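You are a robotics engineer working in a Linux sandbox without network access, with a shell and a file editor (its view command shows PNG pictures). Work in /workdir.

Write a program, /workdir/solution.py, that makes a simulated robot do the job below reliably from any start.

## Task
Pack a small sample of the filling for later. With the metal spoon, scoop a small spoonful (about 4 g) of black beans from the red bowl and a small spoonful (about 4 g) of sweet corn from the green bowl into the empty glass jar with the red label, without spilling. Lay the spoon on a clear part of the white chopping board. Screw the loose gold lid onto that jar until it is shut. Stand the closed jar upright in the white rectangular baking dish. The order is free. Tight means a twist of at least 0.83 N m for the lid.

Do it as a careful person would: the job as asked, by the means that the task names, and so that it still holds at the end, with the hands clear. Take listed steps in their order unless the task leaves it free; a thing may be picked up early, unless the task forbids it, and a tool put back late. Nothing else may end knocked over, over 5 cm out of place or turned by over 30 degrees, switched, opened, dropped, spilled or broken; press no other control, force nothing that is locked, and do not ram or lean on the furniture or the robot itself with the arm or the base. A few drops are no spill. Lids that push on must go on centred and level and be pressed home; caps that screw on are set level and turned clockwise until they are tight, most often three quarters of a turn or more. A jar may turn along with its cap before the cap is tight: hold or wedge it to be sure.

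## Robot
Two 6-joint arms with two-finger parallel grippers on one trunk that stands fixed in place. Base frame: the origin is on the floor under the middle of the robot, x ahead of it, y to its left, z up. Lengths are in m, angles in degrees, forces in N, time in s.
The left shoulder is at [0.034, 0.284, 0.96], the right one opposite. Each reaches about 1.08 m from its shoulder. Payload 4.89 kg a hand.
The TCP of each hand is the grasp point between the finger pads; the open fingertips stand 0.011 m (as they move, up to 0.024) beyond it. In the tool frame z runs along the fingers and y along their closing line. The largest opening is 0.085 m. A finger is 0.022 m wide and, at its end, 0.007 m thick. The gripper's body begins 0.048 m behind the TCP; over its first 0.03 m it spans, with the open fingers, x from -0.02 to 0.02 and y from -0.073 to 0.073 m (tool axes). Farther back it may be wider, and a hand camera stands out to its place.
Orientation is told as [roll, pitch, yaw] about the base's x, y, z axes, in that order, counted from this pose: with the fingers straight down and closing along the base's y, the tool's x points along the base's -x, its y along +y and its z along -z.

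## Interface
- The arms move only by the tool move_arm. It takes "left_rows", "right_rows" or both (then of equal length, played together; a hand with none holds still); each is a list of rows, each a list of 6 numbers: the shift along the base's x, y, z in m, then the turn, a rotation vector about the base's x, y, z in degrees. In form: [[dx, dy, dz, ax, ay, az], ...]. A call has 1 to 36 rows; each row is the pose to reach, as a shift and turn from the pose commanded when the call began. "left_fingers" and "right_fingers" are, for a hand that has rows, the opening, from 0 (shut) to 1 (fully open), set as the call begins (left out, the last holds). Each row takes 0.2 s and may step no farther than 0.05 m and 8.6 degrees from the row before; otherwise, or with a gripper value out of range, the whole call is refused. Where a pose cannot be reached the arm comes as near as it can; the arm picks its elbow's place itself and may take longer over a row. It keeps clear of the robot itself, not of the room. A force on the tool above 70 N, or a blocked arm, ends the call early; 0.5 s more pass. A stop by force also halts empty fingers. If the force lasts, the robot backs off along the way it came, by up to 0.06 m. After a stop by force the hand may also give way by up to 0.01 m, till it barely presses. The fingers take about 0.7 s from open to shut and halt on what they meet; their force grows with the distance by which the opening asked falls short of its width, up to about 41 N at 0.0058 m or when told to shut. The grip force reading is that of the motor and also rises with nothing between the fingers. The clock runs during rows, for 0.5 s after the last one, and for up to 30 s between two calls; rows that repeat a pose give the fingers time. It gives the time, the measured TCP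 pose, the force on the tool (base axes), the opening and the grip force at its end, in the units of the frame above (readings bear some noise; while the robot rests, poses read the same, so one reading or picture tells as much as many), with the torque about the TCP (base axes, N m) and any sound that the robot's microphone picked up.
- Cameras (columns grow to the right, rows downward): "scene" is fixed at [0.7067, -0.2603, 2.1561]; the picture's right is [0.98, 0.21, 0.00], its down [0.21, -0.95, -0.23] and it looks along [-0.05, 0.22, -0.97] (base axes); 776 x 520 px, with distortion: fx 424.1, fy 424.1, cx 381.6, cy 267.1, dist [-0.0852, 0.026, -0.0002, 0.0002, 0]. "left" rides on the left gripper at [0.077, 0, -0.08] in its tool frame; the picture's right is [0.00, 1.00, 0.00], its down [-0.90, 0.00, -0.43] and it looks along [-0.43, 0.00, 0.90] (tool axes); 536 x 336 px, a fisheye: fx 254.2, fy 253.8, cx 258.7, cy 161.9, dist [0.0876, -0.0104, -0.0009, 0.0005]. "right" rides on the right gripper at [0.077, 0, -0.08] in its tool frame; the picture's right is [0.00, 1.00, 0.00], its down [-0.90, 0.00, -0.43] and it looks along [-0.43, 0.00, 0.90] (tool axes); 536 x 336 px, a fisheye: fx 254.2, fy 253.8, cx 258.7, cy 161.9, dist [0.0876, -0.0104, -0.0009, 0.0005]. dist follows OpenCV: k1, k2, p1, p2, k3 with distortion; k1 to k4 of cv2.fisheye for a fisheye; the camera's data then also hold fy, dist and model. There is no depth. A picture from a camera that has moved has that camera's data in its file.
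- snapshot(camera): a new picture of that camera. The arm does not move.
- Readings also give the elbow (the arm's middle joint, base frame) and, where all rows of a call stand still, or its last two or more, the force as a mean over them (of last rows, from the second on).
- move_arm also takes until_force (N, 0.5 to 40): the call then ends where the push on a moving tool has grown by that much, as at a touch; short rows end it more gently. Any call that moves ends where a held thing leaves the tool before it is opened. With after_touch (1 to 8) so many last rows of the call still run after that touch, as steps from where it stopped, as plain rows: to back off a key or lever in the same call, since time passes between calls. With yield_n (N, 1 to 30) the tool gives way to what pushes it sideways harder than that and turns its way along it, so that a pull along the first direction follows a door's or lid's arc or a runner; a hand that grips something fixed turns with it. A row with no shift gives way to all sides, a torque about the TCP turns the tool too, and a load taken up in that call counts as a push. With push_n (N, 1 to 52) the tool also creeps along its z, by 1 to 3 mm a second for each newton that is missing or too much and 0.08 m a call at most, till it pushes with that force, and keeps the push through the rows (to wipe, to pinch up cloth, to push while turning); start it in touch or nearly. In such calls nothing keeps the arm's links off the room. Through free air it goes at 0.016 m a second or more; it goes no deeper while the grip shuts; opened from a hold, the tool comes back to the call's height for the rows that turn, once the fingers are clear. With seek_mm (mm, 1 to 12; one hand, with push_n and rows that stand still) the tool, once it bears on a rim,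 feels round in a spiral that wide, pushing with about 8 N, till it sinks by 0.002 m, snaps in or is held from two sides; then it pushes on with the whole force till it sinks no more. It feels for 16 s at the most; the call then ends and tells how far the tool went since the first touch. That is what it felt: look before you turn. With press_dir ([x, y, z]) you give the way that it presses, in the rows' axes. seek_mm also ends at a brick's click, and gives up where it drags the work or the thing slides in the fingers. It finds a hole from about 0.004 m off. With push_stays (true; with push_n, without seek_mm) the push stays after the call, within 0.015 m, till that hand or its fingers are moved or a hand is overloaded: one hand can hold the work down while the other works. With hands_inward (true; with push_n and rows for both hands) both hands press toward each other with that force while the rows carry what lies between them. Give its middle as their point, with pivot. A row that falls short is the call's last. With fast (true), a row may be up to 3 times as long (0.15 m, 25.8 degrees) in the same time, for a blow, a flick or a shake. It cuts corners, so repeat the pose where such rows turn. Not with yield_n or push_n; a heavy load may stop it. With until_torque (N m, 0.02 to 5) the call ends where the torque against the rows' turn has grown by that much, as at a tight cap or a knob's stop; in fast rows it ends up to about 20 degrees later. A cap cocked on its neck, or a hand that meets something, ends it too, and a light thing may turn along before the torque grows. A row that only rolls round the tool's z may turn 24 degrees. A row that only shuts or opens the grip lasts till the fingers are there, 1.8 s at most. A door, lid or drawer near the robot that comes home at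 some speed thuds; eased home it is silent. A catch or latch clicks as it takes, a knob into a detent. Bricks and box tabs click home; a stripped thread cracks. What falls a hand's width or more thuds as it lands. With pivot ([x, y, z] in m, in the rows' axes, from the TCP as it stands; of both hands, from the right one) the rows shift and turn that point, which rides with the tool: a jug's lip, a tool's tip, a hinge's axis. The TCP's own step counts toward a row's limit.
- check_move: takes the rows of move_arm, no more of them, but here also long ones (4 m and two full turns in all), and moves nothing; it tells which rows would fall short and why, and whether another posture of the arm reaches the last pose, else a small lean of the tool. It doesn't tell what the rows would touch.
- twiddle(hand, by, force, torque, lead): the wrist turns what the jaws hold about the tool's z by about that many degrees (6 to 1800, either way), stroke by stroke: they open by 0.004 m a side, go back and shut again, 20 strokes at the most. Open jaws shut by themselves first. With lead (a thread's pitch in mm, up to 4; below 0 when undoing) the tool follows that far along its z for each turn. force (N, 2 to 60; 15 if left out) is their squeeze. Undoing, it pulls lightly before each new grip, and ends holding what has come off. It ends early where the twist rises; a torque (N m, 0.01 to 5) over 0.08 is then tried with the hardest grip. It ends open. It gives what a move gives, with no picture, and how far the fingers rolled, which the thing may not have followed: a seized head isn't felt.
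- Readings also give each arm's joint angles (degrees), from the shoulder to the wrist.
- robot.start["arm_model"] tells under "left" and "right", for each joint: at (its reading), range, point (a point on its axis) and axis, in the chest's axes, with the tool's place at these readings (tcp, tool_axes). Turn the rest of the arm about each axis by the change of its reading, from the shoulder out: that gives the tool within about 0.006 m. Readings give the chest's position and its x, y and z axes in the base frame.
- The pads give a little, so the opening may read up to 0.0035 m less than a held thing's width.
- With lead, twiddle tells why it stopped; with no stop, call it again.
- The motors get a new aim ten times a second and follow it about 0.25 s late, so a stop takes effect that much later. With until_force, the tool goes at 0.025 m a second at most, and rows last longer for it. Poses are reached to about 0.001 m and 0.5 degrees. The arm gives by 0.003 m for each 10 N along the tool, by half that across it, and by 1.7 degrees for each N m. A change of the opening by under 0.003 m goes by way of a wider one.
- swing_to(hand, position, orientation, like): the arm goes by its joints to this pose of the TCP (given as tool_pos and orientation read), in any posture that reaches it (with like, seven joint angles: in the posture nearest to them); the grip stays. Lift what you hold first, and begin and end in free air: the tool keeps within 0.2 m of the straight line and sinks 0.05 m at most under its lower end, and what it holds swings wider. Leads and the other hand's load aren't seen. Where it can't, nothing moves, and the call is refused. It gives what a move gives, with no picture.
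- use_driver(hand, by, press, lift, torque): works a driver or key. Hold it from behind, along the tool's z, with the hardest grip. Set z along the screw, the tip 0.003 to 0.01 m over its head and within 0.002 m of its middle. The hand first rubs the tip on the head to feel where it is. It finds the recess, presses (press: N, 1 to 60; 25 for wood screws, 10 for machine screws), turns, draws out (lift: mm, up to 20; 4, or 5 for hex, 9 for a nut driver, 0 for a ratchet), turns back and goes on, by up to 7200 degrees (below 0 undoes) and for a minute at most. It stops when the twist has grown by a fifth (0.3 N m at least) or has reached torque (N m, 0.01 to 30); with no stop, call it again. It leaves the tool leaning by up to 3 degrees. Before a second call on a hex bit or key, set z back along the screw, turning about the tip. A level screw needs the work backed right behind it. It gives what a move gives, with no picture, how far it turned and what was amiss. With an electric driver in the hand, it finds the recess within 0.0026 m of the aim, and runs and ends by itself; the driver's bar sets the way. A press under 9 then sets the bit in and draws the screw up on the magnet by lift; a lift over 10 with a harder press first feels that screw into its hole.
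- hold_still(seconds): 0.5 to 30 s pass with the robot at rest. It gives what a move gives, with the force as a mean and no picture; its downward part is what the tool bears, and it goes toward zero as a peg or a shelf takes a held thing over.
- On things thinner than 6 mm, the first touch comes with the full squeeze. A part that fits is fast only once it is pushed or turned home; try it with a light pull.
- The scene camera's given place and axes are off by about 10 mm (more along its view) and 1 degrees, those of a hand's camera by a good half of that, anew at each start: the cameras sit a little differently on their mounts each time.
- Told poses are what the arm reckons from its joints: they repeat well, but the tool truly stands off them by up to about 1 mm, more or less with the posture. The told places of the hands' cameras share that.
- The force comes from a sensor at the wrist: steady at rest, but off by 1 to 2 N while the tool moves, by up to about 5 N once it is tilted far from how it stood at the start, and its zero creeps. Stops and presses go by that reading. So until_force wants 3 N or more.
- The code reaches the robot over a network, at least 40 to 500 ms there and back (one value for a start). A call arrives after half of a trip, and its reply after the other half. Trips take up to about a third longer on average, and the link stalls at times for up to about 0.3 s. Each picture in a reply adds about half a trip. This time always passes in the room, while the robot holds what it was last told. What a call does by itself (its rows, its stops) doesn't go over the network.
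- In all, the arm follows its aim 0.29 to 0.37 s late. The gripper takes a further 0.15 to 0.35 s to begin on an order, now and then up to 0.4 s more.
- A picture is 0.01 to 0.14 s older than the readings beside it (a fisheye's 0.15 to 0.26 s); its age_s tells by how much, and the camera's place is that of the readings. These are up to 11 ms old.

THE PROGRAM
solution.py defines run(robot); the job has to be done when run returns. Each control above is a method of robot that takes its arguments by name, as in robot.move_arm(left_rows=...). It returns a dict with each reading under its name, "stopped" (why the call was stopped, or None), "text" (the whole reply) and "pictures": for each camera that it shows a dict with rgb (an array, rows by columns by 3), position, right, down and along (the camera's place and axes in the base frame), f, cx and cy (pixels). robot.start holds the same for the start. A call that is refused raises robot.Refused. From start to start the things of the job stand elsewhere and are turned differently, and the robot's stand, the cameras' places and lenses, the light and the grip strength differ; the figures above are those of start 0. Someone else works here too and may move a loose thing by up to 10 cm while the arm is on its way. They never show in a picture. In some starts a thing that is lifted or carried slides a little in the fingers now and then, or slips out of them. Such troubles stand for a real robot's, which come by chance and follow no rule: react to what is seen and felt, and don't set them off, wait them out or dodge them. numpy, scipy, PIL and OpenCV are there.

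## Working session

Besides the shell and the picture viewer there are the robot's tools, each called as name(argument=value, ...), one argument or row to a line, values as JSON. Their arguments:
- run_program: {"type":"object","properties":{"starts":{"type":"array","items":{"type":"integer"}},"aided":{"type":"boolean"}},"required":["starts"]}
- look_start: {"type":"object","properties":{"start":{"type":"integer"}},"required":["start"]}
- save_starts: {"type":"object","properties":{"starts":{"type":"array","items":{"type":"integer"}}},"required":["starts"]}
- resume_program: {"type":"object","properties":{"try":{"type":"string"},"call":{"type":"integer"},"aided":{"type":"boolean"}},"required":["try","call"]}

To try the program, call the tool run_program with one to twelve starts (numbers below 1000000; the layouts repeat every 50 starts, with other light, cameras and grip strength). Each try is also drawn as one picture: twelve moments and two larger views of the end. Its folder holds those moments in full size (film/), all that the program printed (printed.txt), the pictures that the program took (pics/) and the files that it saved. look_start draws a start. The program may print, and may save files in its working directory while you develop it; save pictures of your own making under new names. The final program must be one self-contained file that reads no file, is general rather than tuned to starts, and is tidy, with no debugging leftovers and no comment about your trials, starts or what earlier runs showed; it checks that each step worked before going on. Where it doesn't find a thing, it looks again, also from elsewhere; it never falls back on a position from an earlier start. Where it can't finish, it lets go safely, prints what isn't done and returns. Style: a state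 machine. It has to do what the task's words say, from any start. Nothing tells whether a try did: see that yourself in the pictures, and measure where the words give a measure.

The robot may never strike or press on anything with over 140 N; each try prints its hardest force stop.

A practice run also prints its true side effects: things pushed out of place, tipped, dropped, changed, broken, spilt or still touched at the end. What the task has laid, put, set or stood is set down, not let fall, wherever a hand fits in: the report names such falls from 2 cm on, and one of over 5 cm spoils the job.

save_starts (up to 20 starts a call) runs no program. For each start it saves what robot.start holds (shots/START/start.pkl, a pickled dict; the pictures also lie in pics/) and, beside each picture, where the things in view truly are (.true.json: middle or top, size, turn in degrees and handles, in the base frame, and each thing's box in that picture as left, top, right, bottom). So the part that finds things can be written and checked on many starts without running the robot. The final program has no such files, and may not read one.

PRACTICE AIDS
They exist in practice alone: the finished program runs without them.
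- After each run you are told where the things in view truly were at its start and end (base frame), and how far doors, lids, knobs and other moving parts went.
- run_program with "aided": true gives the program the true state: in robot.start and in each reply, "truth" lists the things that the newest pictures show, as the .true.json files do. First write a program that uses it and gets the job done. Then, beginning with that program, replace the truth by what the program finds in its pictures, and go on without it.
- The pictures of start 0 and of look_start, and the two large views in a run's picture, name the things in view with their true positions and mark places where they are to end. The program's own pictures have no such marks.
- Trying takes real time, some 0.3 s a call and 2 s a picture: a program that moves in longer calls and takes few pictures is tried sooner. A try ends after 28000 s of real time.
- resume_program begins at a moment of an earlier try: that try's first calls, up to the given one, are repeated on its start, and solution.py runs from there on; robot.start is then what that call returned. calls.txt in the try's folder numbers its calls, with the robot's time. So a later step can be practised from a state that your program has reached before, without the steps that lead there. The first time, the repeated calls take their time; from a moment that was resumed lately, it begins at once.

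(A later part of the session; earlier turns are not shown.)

run_program(
  starts=[3],
  aided=true,
)

```text
start 3: the program ran to its end; ended at 39 s after 30 calls; force stops 0; side effects: none; picture: runs/002_start3/film.png
truly, at the start (base frame, m): spoon middle [0.573, 0.405, 0.919], turned 3.0 degrees; bean bowl middle [0.551, 0.199, 0.947], turned 18.0 degrees; sauce jar middle [0.576, 0.054, 0.989], turned 47.0 degrees; corn bowl middle [0.674, -0.201, 0.946], turned 29.0 degrees; chopping board top [0.91, -0.27, 0.919], turned -88.0 degrees; dish top [0.944, 0.211, 0.916], turned -158.0 degrees; lid middle [0.55, -0.3, 0.917], turned -90.0 degrees
truly, at the end (base frame, m): spoon middle [0.573, 0.405, 0.919], turned 3.0 degrees; bean bowl middle [0.551, 0.199, 0.947], turned 18.0 degrees; sauce jar middle [0.576, 0.054, 0.989], turned 47.0 degrees; corn bowl middle [0.674, -0.201, 0.946], turned 29.0 degrees; chopping board top [0.91, -0.27, 0.919], turned -88.0 degrees; dish top [0.944, 0.211, 0.916], turned -158.0 degrees; lid middle [0.55, -0.3, 0.917], turned -90.0 degrees; jalapeno piece middle [0.876, -0.287, 0.927], turned -87.0 degrees; jalapeno piece middle [0.872, -0.311, 0.928], turned -113.0 degrees; jalapeno piece middle [0.883, -0.314, 0.932], turned -88.0 degrees; jalapeno piece middle [0.862, -0.33, 0.923], turned -91.0 degrees; chopping board middle [0.91, -0.25, 0.914], turned -88.0 degrees
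truly, parts that move: top drawer unit drawer slides from 0 (shut) to 475 (open) mm: 0 at the start, 0 to 0 on the way, 0 at the end
t_tool_pos: [0.694, -0.2011, 1.2998]
right_orientation: [0.2, 0.0, -0.1]
right_force: [0.0, -0.3, 0.1]
right_mean force: [0.0, -0.19, -0.17]
right_ft_torque: [0.05, 0.0, 0.02]
right_finger_gap: 0.0852
right_finger_force: 0.1
right_joint angles: [7.5, 34.4, 0.0, 19.5, 53.9, 89.8, 7.5]
right_elbow: [0.297, -0.3818, 1.311]
chest position: [-0.0001, 0.0, 0.96]
chest axes: [[1.0, 0.0, 0.0], [0.0, 1.0, 0.0], [0.0, 0.0, 1.0]]
{'stopped': None, 'text': 'left hand would fall short: row 1 (row 1: joint 3 at its end (1 is at the shoulder); short by 0.614 m and 0.0 degrees; no clear posture reaches the last pose from here)', 'left hand would fall short': 'row 1 (row 1: joint 3 at its end (1 is at the shoulder); short by 0.614 m and 0.0 degrees; no clear posture reaches the last pose from here)', 'truth': [{'name': 'spoon', 'centre': [0.573, 0.405, 0.919], 'size': [0.189, 0.039, 0.018], 'yaw': 3.0, 'tilt': 0, 'foot_top_z': [0.91, 0.928], 'handles': [[0.547, 0.404, 0.918]]}, {'name': 'bean bowl', 'centre': [0.551, 0.199, 0.947], 'size': [0.124, 0.124, 0.074], 'yaw': 18.0, 'tilt': 0, 'foot_top_z': [0.91, 0.984]}, {'name': 'sauce jar', 'centre': [0.576, 0.054, 0.989], 'size': [0.076, 0.076, 0.158], 'yaw': 47.0, 'tilt': 0, 'foot_top_z': [0.91, 1.068]}, {'name': 'corn bowl', 'centre': [0.674, -0.201, 0.946], 'size': [0.112, 0.112, 0.072], 'yaw': 29.0, 'tilt': 0, 'foot_top_z': [0.91, 0.982]}, {'name': 'chopping board', 'top': [0.91, -0.27, 0.919], 'size': [0.33, 0.25], 'yaw': -88.0}, {'name': 'dish', 'top': [0.944, 0.211, 0.916], 'size': [0.236, 0.166], 'yaw': -158.0}, {'name': 'lid', 'centre': [0.55, -0.3, 0.917], 'size': [0.061, 0.06, 0.014], 'yaw': -90.0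, 'tilt': 0, 'foot_top_z': [0.91, 0.924]}, {'name': 'jalapeno piece', 'centre': [0.876, -0.287, 0.927], 'size': [0.007, 0.012, 0.005], 'yaw': -87.0, 'tilt': 11, 'foot_top_z': [0.923, 0.931]}, {'name': 'jalapeno piece', 'centre': [0.872, -0.311, 0.928], 'size': [0.013, 0.014, 0.006], 'yaw': -113.0, 'tilt': 47, 'foot_top_z': [0.921, 0.936]}, {'name': 'jalapeno piece', 'centre': [0.883, -0.314, 0.932], 'size': [0.01, 0.012, 0.008], 'yaw': -88.0, 'tilt': 27, 'foot_top_z': [0.925, 0.939]}, {'name': 'jalapeno piece', 'centre': [0.862, -0.33, 0.923], 'size': [0.009, 0.014, 0.008], 'yaw': -91.0, 'tilt': 0, 'foot_top_z': [0.919, 0.927]}, {'name': 'chopping board', 'centre': [0.91, -0.25, 0.914], 'size': [0.4, 0.272, 0.009], 'yaw': -88.0, 'tilt': 0, 'foot_top_z': [0.91, 0.919], 'handles': [[0.902, -0.061, 0.914]]}], 'pictures': {}}
```

```bash
cd /workdir; ls
```

```text
dev
pics
runs
shots
solution.py
start0
```

```bash
cd /workdir/runs/002_start3; ls . pics film; cat calls.txt | head -40; grep -v "^\[{" printed.txt | cut -c1-250 | head -90
```

```text
.:
calls.txt
film
film.png
pics
printed.txt
solution.py

film:
00_0s.png
01_7s.png
02_7s.png
03_13s.png
04_19s.png
05_19s.png
06_25s.png
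07_25s.png
08_32s.png
09_39s.png
10_39s.png
11_39s.png

pics:
000_left.json
000_left.png
000_right.json
000_right.png
000_scene.json
000_scene.png
002_left.json
002_left.png
004_left.json
004_left.png
008_left.json
008_left.png
010_left.json
010_left.png
014_right.json
014_right.png
016_left.json
016_left.png
019_left.json
019_left.png
024_right.json
024_right.png
026_right.json
026_right.png
031_right.json
031_right.png
033_right.json
033_right.png
1 2.9 s move_arm
2 3.1 s snapshot
3 4.7 s move_arm
4 4.9 s snapshot
5 7.1 s move_arm
6 9.4 s move_arm
7 9.6 s snapshot
8 11.2 s move_arm
9 11.4 s snapshot
10 13.0 s move_arm
11 15.4 s move_arm
12 15.6 s snapshot
13 17.5 s move_arm
14 17.6 s snapshot
15 19.3 s move_arm
16 19.4 s snapshot
17 21.3 s move_arm
18 23.7 s move_arm
19 25.2 s move_arm
20 25.4 s snapshot
21 27.3 s move_arm
22 27.4 s snapshot
23 29.8 s move_arm
24 31.8 s move_arm
25 33.5 s move_arm
26 33.7 s snapshot
27 36.2 s move_arm
28 36.4 s snapshot
29 39.1 s hold_still
30 39.3 s check_move
['Refused', '_answer', '_n', 'start']
real 3.47658371925354 []
target [0.573 0.405 1.1  ]
t: 2.9
left_tool_pos: [0.5735, 0.4052, 1.0997]
left_orientation: [0.0, 0.1, 0.0]
left_force: [0.1, 0.3, -0.2]
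left_ft_torque: [-0.04, 0.01, -0.02]
left_finger_gap: 0.0852
left_finger_force: 0.0
left_joint angles: [-13.5, 0.9, 0.0, 95.4, 96.2, 90.0, -13.4]
left_elbow: [0.0678, 0.4151, 1.3851]
right_tool_pos: [0.3578, -0.1511, 1.2714]
right_orientation: [0.2, 0.0, -0.1]
right_force: [-0.3, -0.2, -0.2]
right_ft_torque: [0.03, -0.03, 0.01]
right_finger_gap: 0.0852
right_finger_force: 0.0
right_joint angles: [22.4, -12.2, 0.0, 81.6, 69.5, 89.8, 22.5]
right_elbow: [-0.0251, -0.4481, 1.3749]
left joints allow a turn about the tool's z of: [160.0, -180.0]
chest position: [-0.0001, 0.0001, 0.96]
chest axes: [[1.0, 0.0, 0.0], [0.0, 1.0, 0.0], [0.0, 0.0, 1.0]]
snap real 1.8653564453125 dict_keys(['stopped', 'text', 'taken', 'truth', 'pictures'])
real 2.048953056335449 []
target [0.573 0.405 1.   ]
t: 4.7
left_tool_pos: [0.5723, 0.4048, 0.9998]
left_orientation: [0.0, 0.1, 0.0]
left_force: [-0.5, -0.5, -0.1]
left_ft_torque: [0.08, -0.05, 0.01]
left_finger_gap: 0.0852
left_finger_force: 0.0
left_joint angles: [-13.4, 4.0, 0.0, 107.2, 111.1, 90.0, -13.4]
left_elbow: [0.091, 0.4201, 1.3841]
right_tool_pos: [0.3576, -0.1512, 1.2714]
right_orientation: [0.2, 0.0, -0.1]
right_force: [-0.2, -1.0, -0.1]
right_ft_torque: [0.15, -0.03, 0.02]
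right_finger_gap: 0.0852
right_finger_force: 0.1
right_joint angles: [22.4, -12.2, 0.0, 81.6, 69.5, 89.8, 22.5]
right_elbow: [-0.0251, -0.4481, 1.3749]
left joints allow a turn about the tool's z of: [160.0, -180.0]
chest position: [-0.0001, 0.0, 0.96]
chest axes: [[1.0, 0.0, 0.0001], [0.0, 1.0, 0.0], [-0.0001, 0.0, 1.0]]
snap real 1.669585943222046 dict_keys(['stopped', 'text', 'taken', 'truth', 'pictures'])
real 2.424591064453125 []
target [0.573 0.405 1.2  ]
t: 7.1
left_tool_pos: [0.5729, 0.4045, 1.1999]
left_orientation: [0.0, 0.1, 0.0]
left_force: [0.0, 0.2, -0.3]
left_ft_torque: [-0.03, 0.01, 0.01]
left_finger_gap: 0.0852
left_finger_force: 0.0
left_joint angles: [-13.4, 1.0, 0.0, 80.6, 81.6, 90.0, -13.4]
left_elbow: [0.0689, 0.415, 1.3849]
right_tool_pos: [0.3577, -0.1512, 1.2714]
right_orientation: [0.2, 0.0, -0.1]
right_force: [0.2, -0.5, -0.4]
right_ft_torque: [0.06, 0.04, 0.01]
right_finger_gap: 0.0852
right_finger_force: 0.0
right_joint angles: [22.4, -12.2, 0.0, 81.6, 69.5, 89.8, 22.5]
right_elbow: [-0.0251, -0.4481, 1.3749]
left joints allow a turn about the tool's z of: [160.0, -180.0]
chest position: [-0.0001, 0.0, 0.96]
chest axes: [[1.0, 0.0, 0.0], [0.0, 1.0, 0.0], [0.0, 0.0, 1.0]]
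real 2.6937551498413086 []
target [0.551 0.199 1.2  ]
t: 9.4
left_tool_pos: [0.5507, 0.1985, 1.2003]
left_orientation: [0.1, 0.1, 0.0]
left_force: [0.2, 0.3, 0.0]
left_ft_torque: [-0.04, 0.02, 0.0]
left_finger_gap: 0.0852
left_finger_force: 0.1
left_joint angles: [9.9, 4.6, 0.0, 76.7, 81.3, 90.1, 9.9]
left_elbow: [0.0932, 0.407, 1.3838]
right_tool_pos: [0.3576, -0.1514, 1.2714]
right_orientation: [0.2, 0.0, -0.1]
right_force: [0.3, -0.3, 0.0]
right_ft_torque: [0.02, 0.06, 0.01]
right_finger_gap: 0.0852
right_finger_force: 0.0
right_joint angles: [22.4, -12.2, 0.0, 81.6, 69.5, 89.8, 22.5]
right_elbow: [-0.026, -0.448, 1.375]
left joints allow a turn about the tool's z of: [180.0, -160.0]
chest position: [-0.0001, 0.0, 0.96]
```

View /workdir/runs/002_start3/film.png

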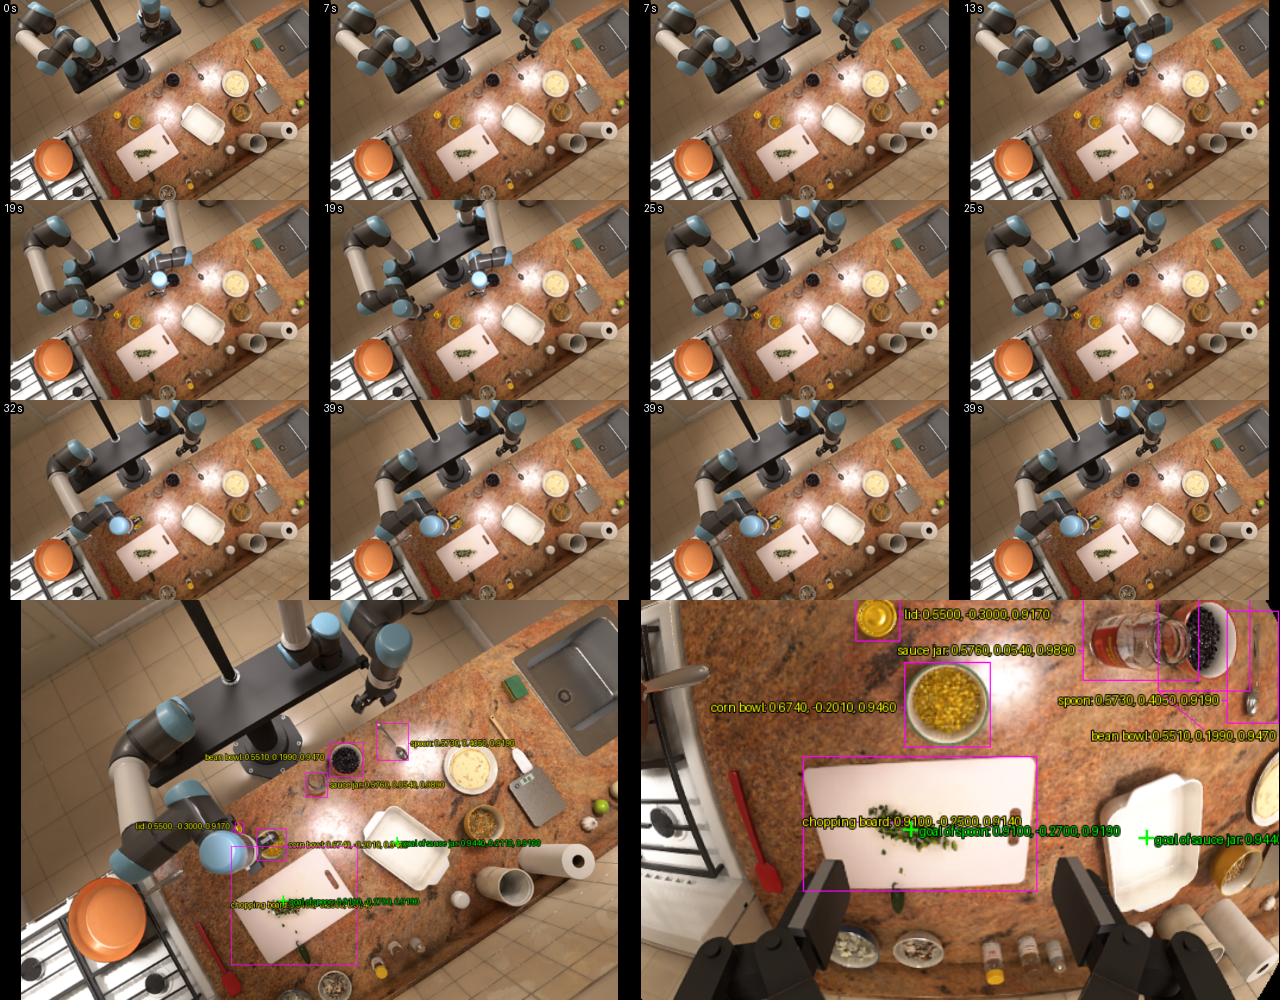

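```bash
cd /workdir; cat > dev/mont.py <<'EOF'
#!/usr/bin/env python3
"""mont.py out.png cols scale files..."""
import sys
from PIL import Image, ImageDraw
import os
out,cols,scale=sys.argv[1],int(sys.argv[2]),float(sys.argv[3])
fs=sys.argv[4:]
ims=[Image.open(f).convert('RGB') for f in fs]
w=int(max(i.width for i in ims)*scale); h=int(max(i.height for i in ims)*scale)
rows=(len(ims)+cols-1)//cols
W=Image.new('RGB',(w*cols,h*rows))
for k,(f,i) in enumerate(zip(fs,ims)):
    j=i.resize((int(i.width*scale),int(i.height*scale)),Image.LANCZOS)
    d=ImageDraw.Draw(j); parts=f.split('/')
    lab=os.path.basename(f)
    for p in parts:
        if '_start' in p: lab=p+' '+lab
    d.rectangle([0,0,6*len(lab)+4,11],fill=(0,0,0)); d.text((2,0),lab,fill=(255,255,0))
    W.paste(j,((k%cols)*w,(k//cols)*h))
W.save(out)
EOF
chmod +x dev/mont.py; P=runs/002_start3/pics; dev/mont.py /tmp/a.png 2 1.5 $P/002_left.png $P/004_left.png $P/008_left.png $P/010_left.png;  dev/mont.py /tmp/b.png 2 1.5 $P/016_left.png $P/019_left.png $P/024_right.png $P/026_right.png $P/031_right.png $P/014_right.png
```

```text
(no output)
```

View /tmp/a.png

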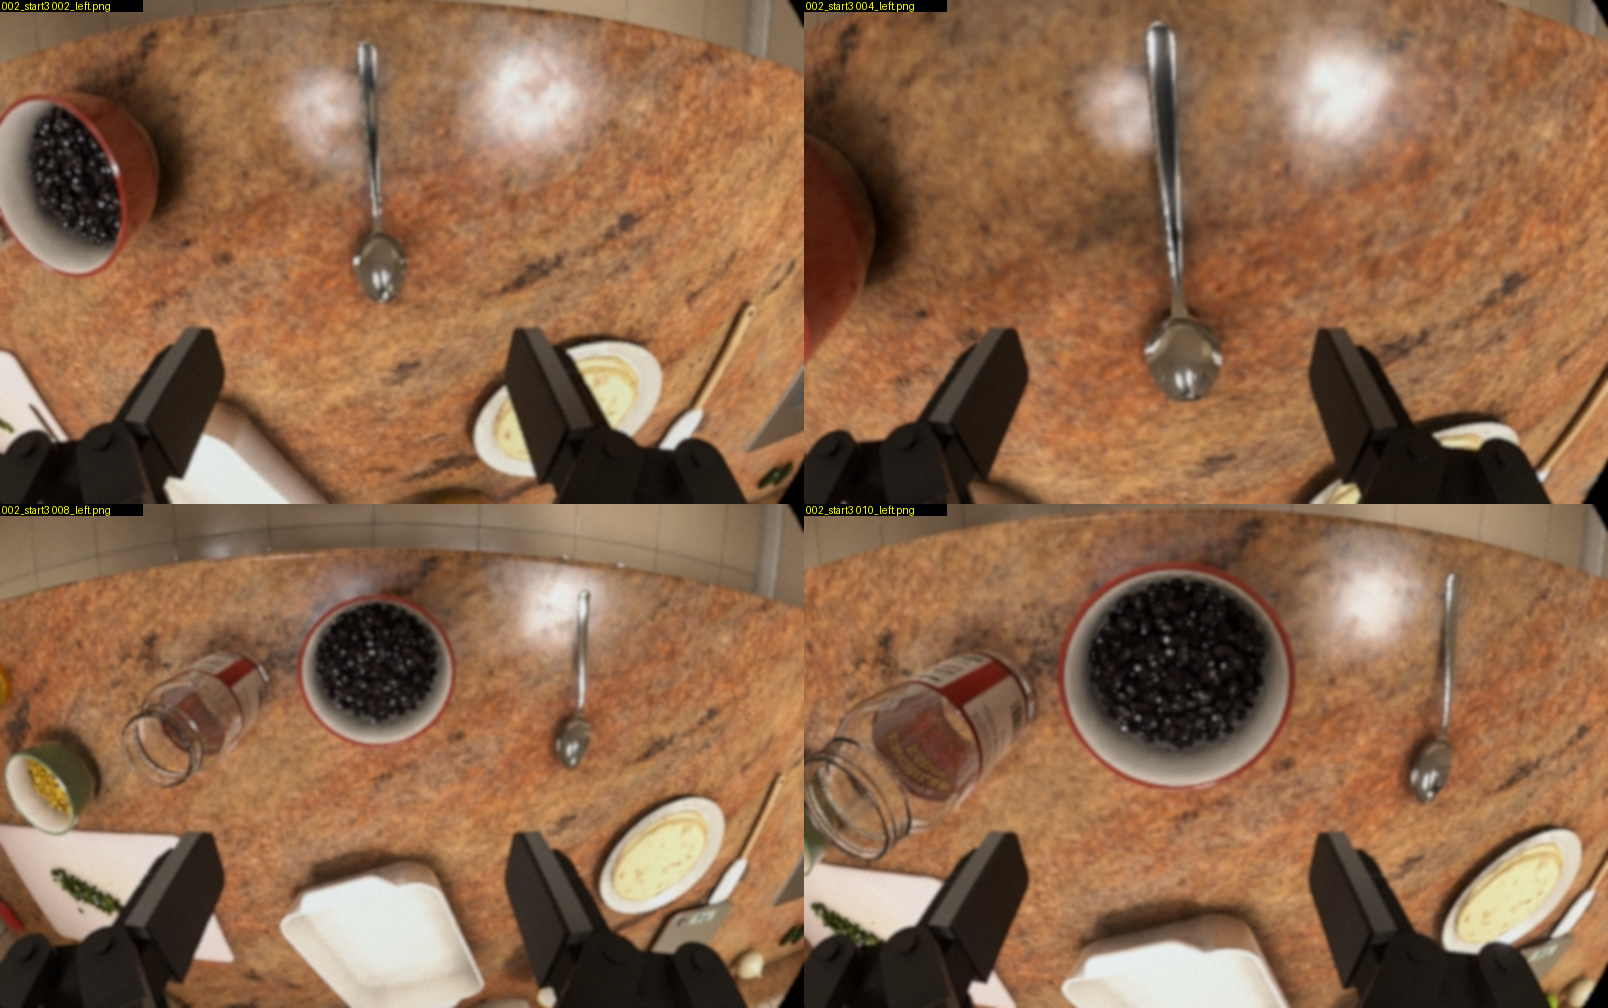

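View /tmp/b.png

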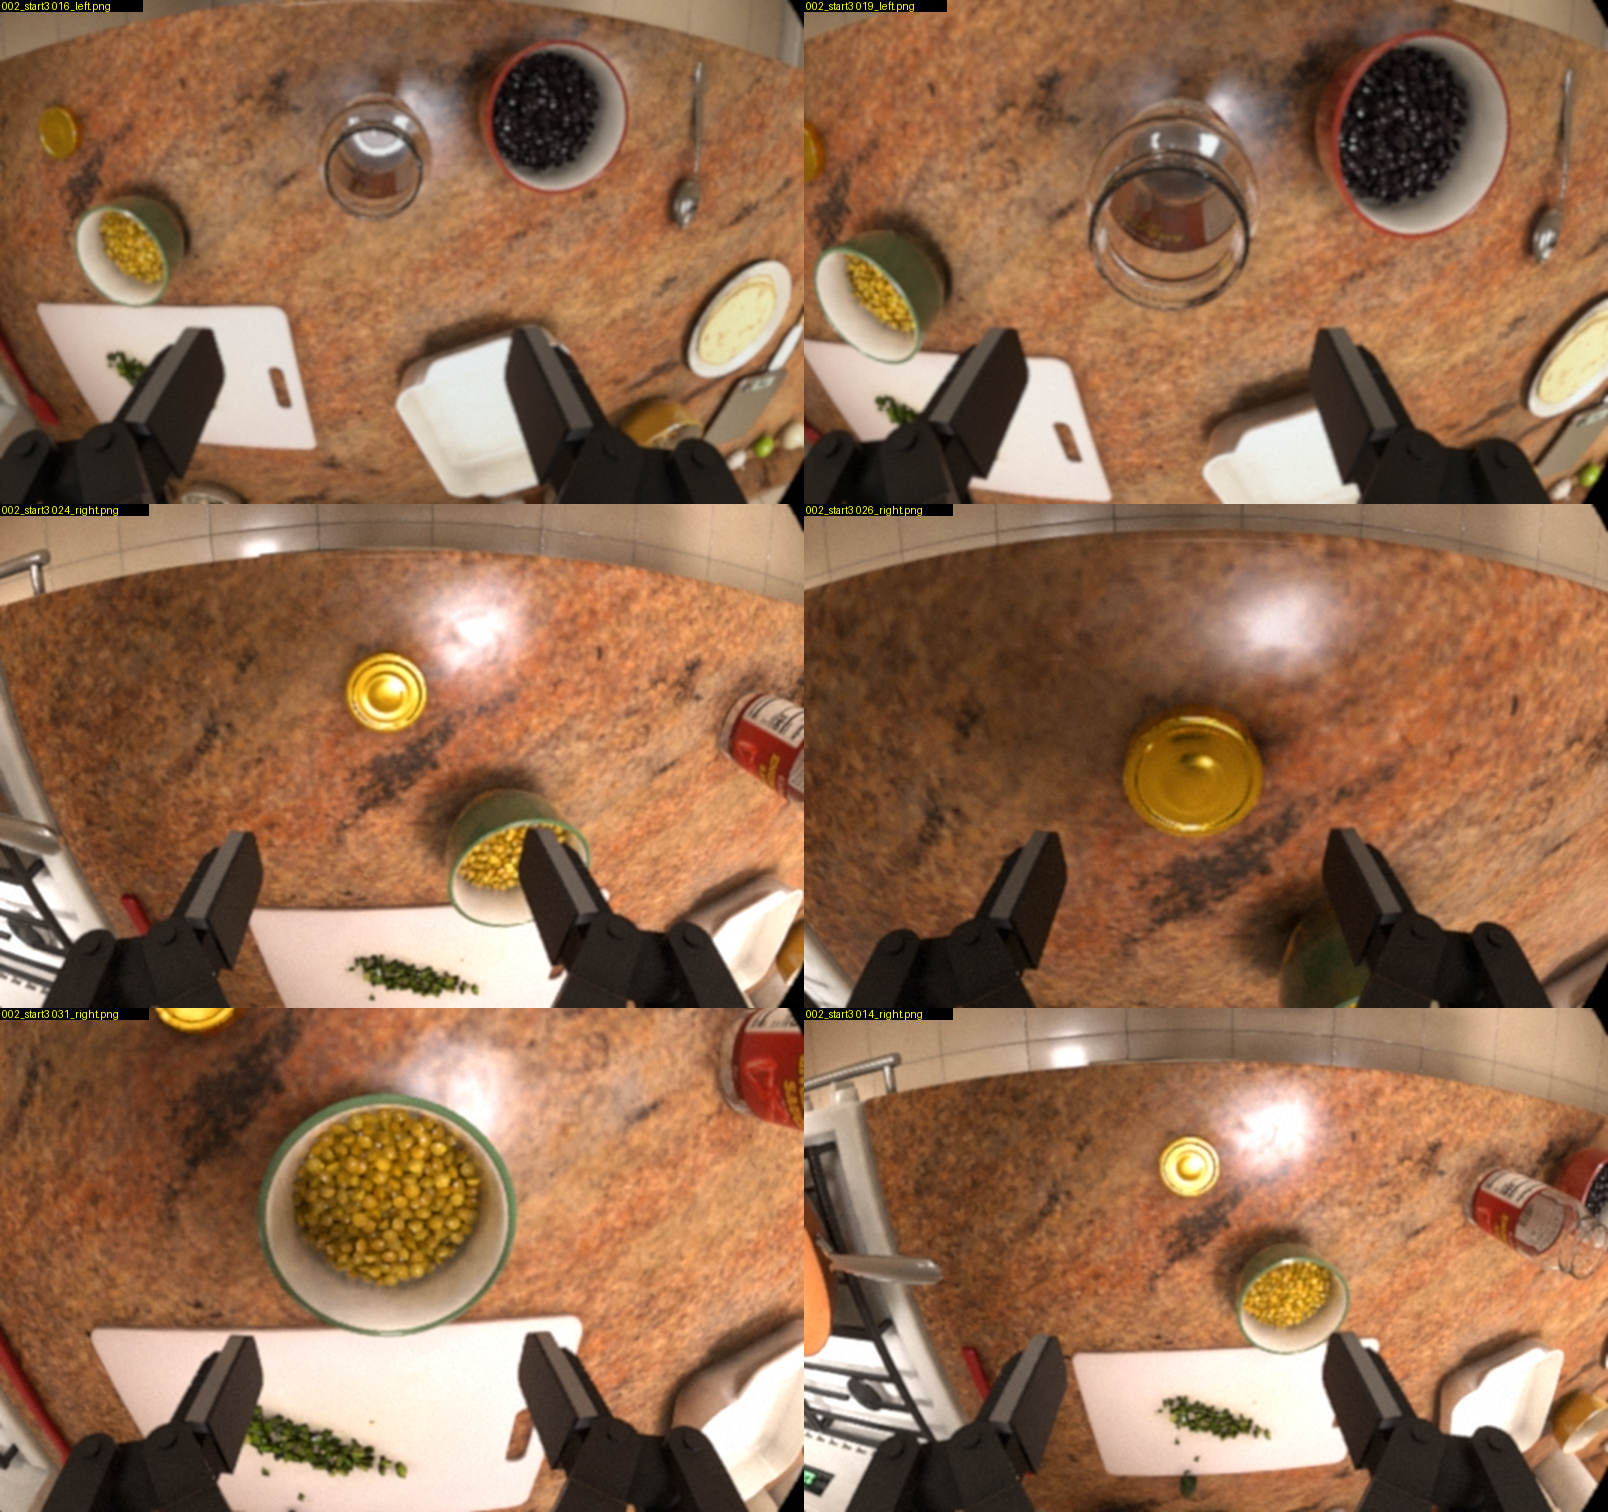

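```bash
cd /workdir; cat > dev/lib0.py <<'EOF'
import numpy as np, time, pickle, cv2
from scipy.spatial.transform import Rotation as Rot, Slerp
R0=np.diag([-1.,1,-1])
Z=np.array([0,0,1.])
def rpy2R(o): return Rot.from_euler('xyz',o,degrees=True).as_matrix()@R0
def rot(axis,deg):
    a=np.array(axis,float); return Rot.from_rotvec(a/np.linalg.norm(a)*np.radians(deg)).as_matrix()
def head(deg): return np.array([np.cos(np.radians(deg)),np.sin(np.radians(deg)),0.])
def aim(yaw,elev):
    """tool z heads along yaw, dips by elev; camera on top/front"""
    h=head(yaw); e=np.radians(elev)
    z=h*np.cos(e)-Z*np.sin(e); x=h*np.sin(e)+Z*np.cos(e)
    return np.c_[x,np.cross(z,x),z]
class Hand:
    def __init__(s,robot,name):
        s.robot=robot; s.name=name; s.r=robot.start
        s.sync()
    def meas(s): return np.array(s.r[s.name+'_tool_pos']),rpy2R(s.r[s.name+'_orientation'])
    def sync(s): s.p,s.R=s.meas()
    def brief(s,tag=''):
        r=s.r;n=s.name
        print(f"[{r['t']:.1f}] {n} {tag} cmd {np.round(s.p,4)} pos {r[n+'_tool_pos']} ori {r[n+'_orientation']} F {r[n+'_force']} mF {r.get(n+'_mean force')} T {r[n+'_ft_torque']} gap {r[n+'_finger_gap']} gf {r[n+'_finger_force']} q {r[n+'_joint angles']} stop {r['stopped']}", {k:v for k,v in r.items() if k not in KNOWN and not k.startswith('left_') and not k.startswith('right_') and 'allow' not in k})
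    def play(s,poses,fingers=None,tag='',**kw):
        for i in range(0,len(poses),36):
            ch=poses[i:i+36]
            rows=[[float(x) for x in np.r_[p-s.p,Rot.from_matrix(R@s.R.T).as_rotvec(degrees=True)]] for p,R in ch]
            a={s.name+'_rows':rows}
            if fingers is not None: a[s.name+'_fingers']=float(fingers)
            t=time.time()
            s.r=s.robot.move_arm(**a,**kw)
            s.p,s.R=ch[-1]
            s.brief(tag+' real %.1f'%(time.time()-t))
            if s.r['stopped']:
                s.sync(); break
        return s.r
    def line(s,p,R,step=0.04,ang=8,p0=None,Rs=None,smooth=False):
        p=np.array(p,float); p0=s.p if p0 is None else p0; Rs=s.R if Rs is None else Rs
        rv=Rot.from_matrix(R@Rs.T).as_rotvec(); d=p-p0
        n=int(max(1,np.ceil(np.linalg.norm(d)/step*(1.6 if smooth else 1)),np.ceil(np.degrees(np.linalg.norm(rv))/ang*(1.6 if smooth else 1))))
        u=np.arange(1,n+1)/n
        if smooth: u=(1-np.cos(np.pi*u))/2
        return [(p0+d*k,Rot.from_rotvec(rv*k).as_matrix()@Rs) for k in u]
    def go(s,p,R=None,step=0.04,ang=8,smooth=False,hold=0,**kw):
        R=s.R if R is None else R
        ps=s.line(p,R,step,ang,smooth=smooth)
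        return s.play(ps+[ps[-1]]*hold,**kw)
    def grip(s,f,n=1): return s.play([(s.p,s.R)]*n,fingers=f,tag='grip')
    def swing(s,p,R,like=None):
        o=Rot.from_matrix(R@R0.T).as_euler('xyz',degrees=True)
        kw={} if like is None else {'like':[float(x) for x in like]}
        s.r=s.robot.swing_to(hand=s.name,position=[float(x) for x in p],orientation=[float(x) for x in o],**kw)
        s.p,s.R=np.array(p,float),R; s.brief('swing')
    def snap(s,tag=''):
        r=s.robot.snapshot(camera=s.name); print('snap',s.name,tag,r.get('taken'))
        return r
KNOWN={'t','stopped','text','truth','pictures','chest position','chest axes'}
def truth(r): return {t['name']:t for t in r['truth']}
def look_pose(target,yaw,elev,dist):
    """pose whose camera axis heads along yaw/elev at target from dist; camera on top"""
    R=aim(yaw,elev-25.5)
    al=R@np.array([-0.43,0,0.903])
    return np.array(target)-al*dist-R@np.array([0.077,0,-0.08]),R
EOF
cat > dev/e1.py <<'EOF'
def run(robot):
    T=truth(robot.start)
    L=Hand(robot,'left'); Rr=Hand(robot,'right')
    c=np.array(T['spoon']['centre']); yaw=T['spoon']['yaw']; h=head(yaw)
    # touch the counter with shut fingers
    Rd=aim(yaw,90)
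    L.go([0.66,0.52,1.1],Rd,fingers=0)
    L.go([0.66,0.52,0.945])
    L.go([0.66,0.52,0.92],step=0.002,until_force=3,tag='touch')
    print(L.r['text'])
    L.go(L.p+[0,0,0.05],tag='after touch')
    L.go(L.p+[0,0,0.1],fingers=0.4)
    G=45
    R=aim(yaw,G)
    g=c-h*0.068; g[2]=0.91+0.001
    corner=np.array([-0.011,0,0.024])
    p=g-R@corner
    L.go(p+[0,0,0.08],R)
    L.snap('above')
    L.go(p+[0,0,0.01]); L.go(p,step=0.003,hold=1)
    L.snap('at')
    L.grip(0,3)
    L.snap('gripped')
    L.go(p+[0,0,0.12],step=0.02,smooth=True,hold=2)
    r=L.snap('lifted'); print(truth(r).get('spoon'))
    L.go([0.55,0.15,1.2],aim(-90,G),step=0.03,smooth=True,hold=2)
    r=L.snap('lifted'); print(truth(r).get('spoon'))
    # side view by the right hand
    tgt=L.p+L.R@np.array([0.03,0,0.05])
    Rv=rpy2R([0,-64.5,0]); al=Rv@np.array([-0.43,0,0.903])
    Rr.go(tgt-al*0.2-Rv@np.array([0.077,0,-0.08]),Rv,hold=1)
    r=Rr.snap('side'); print(truth(r).get('spoon'))
    robot.snapshot(camera='scene')
EOF
cat dev/lib0.py dev/e1.py > solution.py
```

```text
(no output)
```

run_program(
  starts=[12],
  aided=true,
)

```text
start 12: the program ran to its end; ended at 27 s after 19 calls; force stops 0; side effects: none; picture: runs/003_start12/film.png
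truly, at the start (base frame, m): spoon middle [0.554, 0.508, 0.919], turned -72.0 degrees; bean bowl middle [0.629, 0.311, 0.947], turned -85.0 degrees; sauce jar middle [0.554, 0.035, 0.989], turned -101.0 degrees; corn bowl middle [0.648, -0.135, 0.946], turned 56.0 degrees; chopping board top [0.91, -0.27, 0.919], turned -88.0 degrees; dish top [0.825, 0.285, 0.916], turned -90.0 degrees; lid middle [0.55, -0.3, 0.917], turned -90.0 degrees
truly, at the end (base frame, m): spoon middle [0.557, 0.508, 0.919], turned -72.0 degrees; bean bowl middle [0.629, 0.311, 0.947], turned -85.0 degrees; sauce jar middle [0.554, 0.035, 0.989], turned -101.0 degrees; corn bowl middle [0.648, -0.135, 0.946], turned 56.0 degrees; chopping board top [0.91, -0.27, 0.919], turned -88.0 degrees; dish top [0.825, 0.285, 0.916], turned -90.0 degrees; baking dish middle [0.825, 0.285, 0.94], turned -90.0 degrees
truly, parts that move: kitchen scale tare button slides from 0 (shut) to 2 (open) mm: -0 at the start, -0 to -0 on the way, -0 at the end; left food cupboard door turns from 0 (shut) to 94 (open) degrees: 0 at the start, 0 to 0 on the way, 0 at the end
 0.1 q [-22.2, 14.0, 0.0, 82.8, 96.9, 90.0, 85.7] stop None {}
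[11.4] left  real 1.7 cmd [0.5301 0.5814 1.0157] pos [0.5303, 0.5807, 1.0162] ori [-0.3, 45.0, 108.0] F [-0.4, 0.9, 0.5] mF None T [-0.04, -0.03, -0.03] gap 0.034 gf 0.1 q [-52.5, 7.9, 0.0, 103.8, 82.4, 54.2, 46.0] stop None {}
snap left above 
[12.5] left  real 1.1 cmd [0.5301 0.5814 0.9457] pos [0.5302, 0.5806, 0.9457] ori [0.1, 45.1, 108.2] F [-0.4, 1.0, 1.0] mF None T [-0.01, -0.03, -0.01] gap 0.034 gf 0.1 q [-52.5, 12.6, 0.0, 109.7, 92.6, 54.3, 45.9] stop None {}
[14.2] left  real 1.6 cmd [0.5301 0.5814 0.9357] pos [0.5303, 0.5807, 0.9361] ori [0.1, 44.9, 108.2] F [-0.1, 1.1, 1.2] mF None T [-0.02, 0.04, -0.06] gap 0.034 gf 0.0 q [-52.5, 13.2, 0.0, 110.4, 94.2, 54.4, 46.0] stop None {}
snap left at 
[16.1] left grip real 2.3 cmd [0.5301 0.5814 0.9357] pos [0.5299, 0.5809, 0.9371] ori [0.1, 45.0, 108.2] F [-0.7, 1.1, 4.5] mF [-0.84, 1.19, 3.63] T [-0.09, 0.0, -0.06] gap 0.0 gf 36.8 q [-52.5, 13.2, 0.0, 110.3, 94.0, 54.4, 46.0] stop None {}
snap left gripped 
[17.4] left  real 1.6 cmd [0.5301 0.5814 1.0557] pos [0.5302, 0.5811, 0.9425] ori [0.2, 44.9, 108.2] F [0.1, 0.9, 0.4] mF None T [-0.03, 0.03, -0.05] gap 0.0 gf 37.3 q [-52.5, 12.8, 0.0, 109.9, 93.2, 54.4, 46.0] stop stopped in row 4 (left hand): the held thing left the tool; the commanded pose is now the measured one {'stopped in row 4 (left hand)': 'the held thing left the tool; the commanded pose is now the measured one'}
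snap left lifted 
{'name': 'spoon', 'centre': [0.557, 0.508, 0.919], 'size': [0.189, 0.039, 0.018], 'yaw': -72.0, 'tilt': 0, 'foot_top_z': [0.91, 0.928], 'handles': [[0.548, 0.533, 0.918]]}
[23.9] left  real 7.9 cmd [0.55 0.15 1.2 ] pos [0.5503, 0.1504, 1.2005] ori [-0.3, 44.9, 90.2] F [-0.1, 1.3, 2.0] mF [-0.04, 1.17, 1.8] T [0.08, -0.01, -0.02] gap 0.0 gf 37.8 q [-4.1, -1.6, 0.0, 92.5, 87.4, 45.2, 84.7] stop None {}
snap left lifted 
{'name': 'spoon', 'centre': [0.557, 0.508, 0.919], 'size': [0.189, 0.039, 0.018], 'yaw': -72.0, 'tilt': 0, 'foot_top_z': [0.91, 0.928], 'handles': [[0.548, 0.533, 0.918]]}
[26.7] right  real 3.0 cmd [0.4553 0.0934 1.221 ] pos [0.4556, 0.0933, 1.2205] ori [0.2, -64.6, -0.3] F [0.9, 1.2, -0.5] mF None T [-0.07, -0.05, -0.14] gap 0.0853 gf 0.0 q [56.7, 12.2, 0.0, 96.7, 157.9, 139.1, 33.3] stop None {}
snap right side 
{'name': 'spoon', 'centre': [0.557, 0.508, 0.919], 'size': [0.189, 0.039, 0.018], 'yaw': -72.0, 'tilt': 0, 'foot_top_z': [0.91, 0.928], 'handles': [[0.548, 0.533, 0.918]]}
```

```bash
cd /workdir; d=$(ls -d runs/* | tail -1); cut -c1-420 $d/printed.txt; ls $d/pics; dev/mont.py /tmp/a.png 3 1 $(ls $d/pics/*.png | tail -n +4)
```

```text
[3.6] left  real 4.3 cmd [0.66 0.52 1.1 ] pos [0.66, 0.5207, 1.0998] ori [0.1, 0.0, 108.0] F [-0.3, 0.4, -0.2] mF None T [-0.06, -0.09, 0.03] gap 0.0 gf 37.4 q [-22.2, 14.0, 0.0, 80.4, 94.3, 90.0, 85.8] stop None {}
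[5.0] left  real 2.1 cmd [0.66  0.52  0.945] pos [0.6594, 0.52, 0.9453] ori [0.0, 0.0, 107.9] F [0.3, -0.1, -0.1] mF None T [0.01, 0.04, 0.03] gap 0.0 gf 38.2 q [-22.2, 19.4, 0.0, 96.8, 116.2, 90.0, 85.7] stop None {}
[7.2] left touch real 3.8 cmd [0.66 0.52 0.92] pos [0.6597, 0.5204, 0.9339] ori [0.0, 0.0, 107.9] F [-0.5, 0.0, 0.8] mF None T [-0.01, -0.02, 0.04] gap 0.0 gf 38.0 q [-22.2, 20.1, 0.0, 97.7, 117.8, 90.0, 85.7] stop stopped in row 8 (left hand): the force on the tool changed by as much as was asked; the commanded pose now lies on the row's line, as far along as the tool got {'stopped in row 8 (left hand)': "the force 
t: 7.2
left_tool_pos: [0.6597, 0.5204, 0.9339]
left_orientation: [0.0, 0.0, 107.9]
left_force: [-0.5, 0.0, 0.8]
left_ft_torque: [-0.01, -0.02, 0.04]
left_finger_gap: 0.0
left_finger_force: 38.0
left_joint angles: [-22.2, 20.1, 0.0, 97.7, 117.8, 90.0, 85.7]
left_elbow: [0.1979, 0.4689, 1.359]
right_tool_pos: [0.4569, -0.1253, 1.2166]
right_orientation: [0.0, 0.0, 0.0]
right_force: [0.1, 0.0, 0.3]
right_ft_torque: [0.0, 0.0, -0.01]
right_finger_gap: 0.0853
right_finger_force: 0.0
right_joint angles: [20.9, -1.2, 0.0, 80.4, 79.1, 90.0, 20.9]
right_elbow: [0.049, -0.4171, 1.3851]
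left joints allow a turn about the tool's z of: [260.0, -90.0]
chest position: [-0.0, -0.0, 0.96]
chest axes: [[1.0, 0.0, 0.0], [0.0, 1.0, 0.0], [0.0, 0.0, 1.0]]
stopped in row 8 (left hand): the force on the tool changed by as much as was asked; the commanded pose now lies on the row's line, as far along as the tool got
[8.2] left after touch real 1.3 cmd [0.6597 0.5204 0.9839] pos [0.6595, 0.5202, 0.9836] ori [-0.1, 0.0, 107.9] F [-0.4, 0.4, -0.7] mF None T [-0.06, -0.07, 0.0] gap 0.0 gf 38.1 q [-22.2, 17.3, 0.0, 93.7, 111.0, 90.0, 85.7] stop None {}
[9.5] left  real 1.4 cmd [0.6597 0.5204 1.0839] pos [0.6594, 0.52, 1.0844] ori [-0.1, 0.0, 107.9] F [0.1, 0.0, -0.7] mF None T [0.01, 0.01, 0.03] gap 0.034 gf 0.1 q [-22.2, 14.0, 0.0, 82.8, 96.9, 90.0, 85.7] stop None {}
[11.4] left  real 1.7 cmd [0.5301 0.5814 1.0157] pos [0.5303, 0.5807, 1.0162] ori [-0.3, 45.0, 108.0] F [-0.4, 0.9, 0.5] mF None T [-0.04, -0.03, -0.03] gap 0.034 gf 0.1 q [-52.5, 7.9, 0.0, 103.8, 82.4, 54.2, 46.0] stop None {}
snap left above 
[12.5] left  real 1.1 cmd [0.5301 0.5814 0.9457] pos [0.5302, 0.5806, 0.9457] ori [0.1, 45.1, 108.2] F [-0.4, 1.0, 1.0] mF None T [-0.01, -0.03, -0.01] gap 0.034 gf 0.1 q [-52.5, 12.6, 0.0, 109.7, 92.6, 54.3, 45.9] stop None {}
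[14.2] left  real 1.6 cmd [0.5301 0.5814 0.9357] pos [0.5303, 0.5807, 0.9361] ori [0.1, 44.9, 108.2] F [-0.1, 1.1, 1.2] mF None T [-0.02, 0.04, -0.06] gap 0.034 gf 0.0 q [-52.5, 13.2, 0.0, 110.4, 94.2, 54.4, 46.0] stop None {}
snap left at 
[16.1] left grip real 2.3 cmd [0.5301 0.5814 0.9357] pos [0.5299, 0.5809, 0.9371] ori [0.1, 45.0, 108.2] F [-0.7, 1.1, 4.5] mF [-0.84, 1.19, 3.63] T [-0.09, 0.0, -0.06] gap 0.0 gf 36.8 q [-52.5, 13.2, 0.0, 110.3, 94.0, 54.4, 46.0] stop None {}
snap left gripped 
[17.4] left  real 1.6 cmd [0.5301 0.5814 1.0557] pos [0.5302, 0.5811, 0.9425] ori [0.2, 44.9, 108.2] F [0.1, 0.9, 0.4] mF None T [-0.03, 0.03, -0.05] gap 0.0 gf 37.3 q [-52.5, 12.8, 0.0, 109.9, 93.2, 54.4, 46.0] stop stopped in row 4 (left hand): the held thing left the tool; the commanded pose is now the measured one {'stopped in row 4 (left hand)': 'the held thing left the tool; the commanded pose is now the measur
snap left lifted 
{'name': 'spoon', 'centre': [0.557, 0.508, 0.919], 'size': [0.189, 0.039, 0.018], 'yaw': -72.0, 'tilt': 0, 'foot_top_z': [0.91, 0.928], 'handles': [[0.548, 0.533, 0.918]]}
[23.9] left  real 7.9 cmd [0.55 0.15 1.2 ] pos [0.5503, 0.1504, 1.2005] ori [-0.3, 44.9, 90.2] F [-0.1, 1.3, 2.0] mF [-0.04, 1.17, 1.8] T [0.08, -0.01, -0.02] gap 0.0 gf 37.8 q [-4.1, -1.6, 0.0, 92.5, 87.4, 45.2, 84.7] stop None {}
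snap left lifted 
{'name': 'spoon', 'centre': [0.557, 0.508, 0.919], 'size': [0.189, 0.039, 0.018], 'yaw': -72.0, 'tilt': 0, 'foot_top_z': [0.91, 0.928], 'handles': [[0.548, 0.533, 0.918]]}
[26.7] right  real 3.0 cmd [0.4553 0.0934 1.221 ] pos [0.4556, 0.0933, 1.2205] ori [0.2, -64.6, -0.3] F [0.9, 1.2, -0.5] mF None T [-0.07, -0.05, -0.14] gap 0.0853 gf 0.0 q [56.7, 12.2, 0.0, 96.7, 157.9, 139.1, 33.3] stop None {}
snap right side 
{'name': 'spoon', 'centre': [0.557, 0.508, 0.919], 'size': [0.189, 0.039, 0.018], 'yaw': -72.0, 'tilt': 0, 'foot_top_z': [0.91, 0.928], 'handles': [[0.548, 0.533, 0.918]]}
000_left.json
000_left.png
000_right.json
000_right.png
000_scene.json
000_scene.png
009_left.json
009_left.png
012_left.json
012_left.png
014_left.json
014_left.png
017_left.json
017_left.png
020_left.json
020_left.png
022_right.json
022_right.png
023_scene.json
023_scene.png
```

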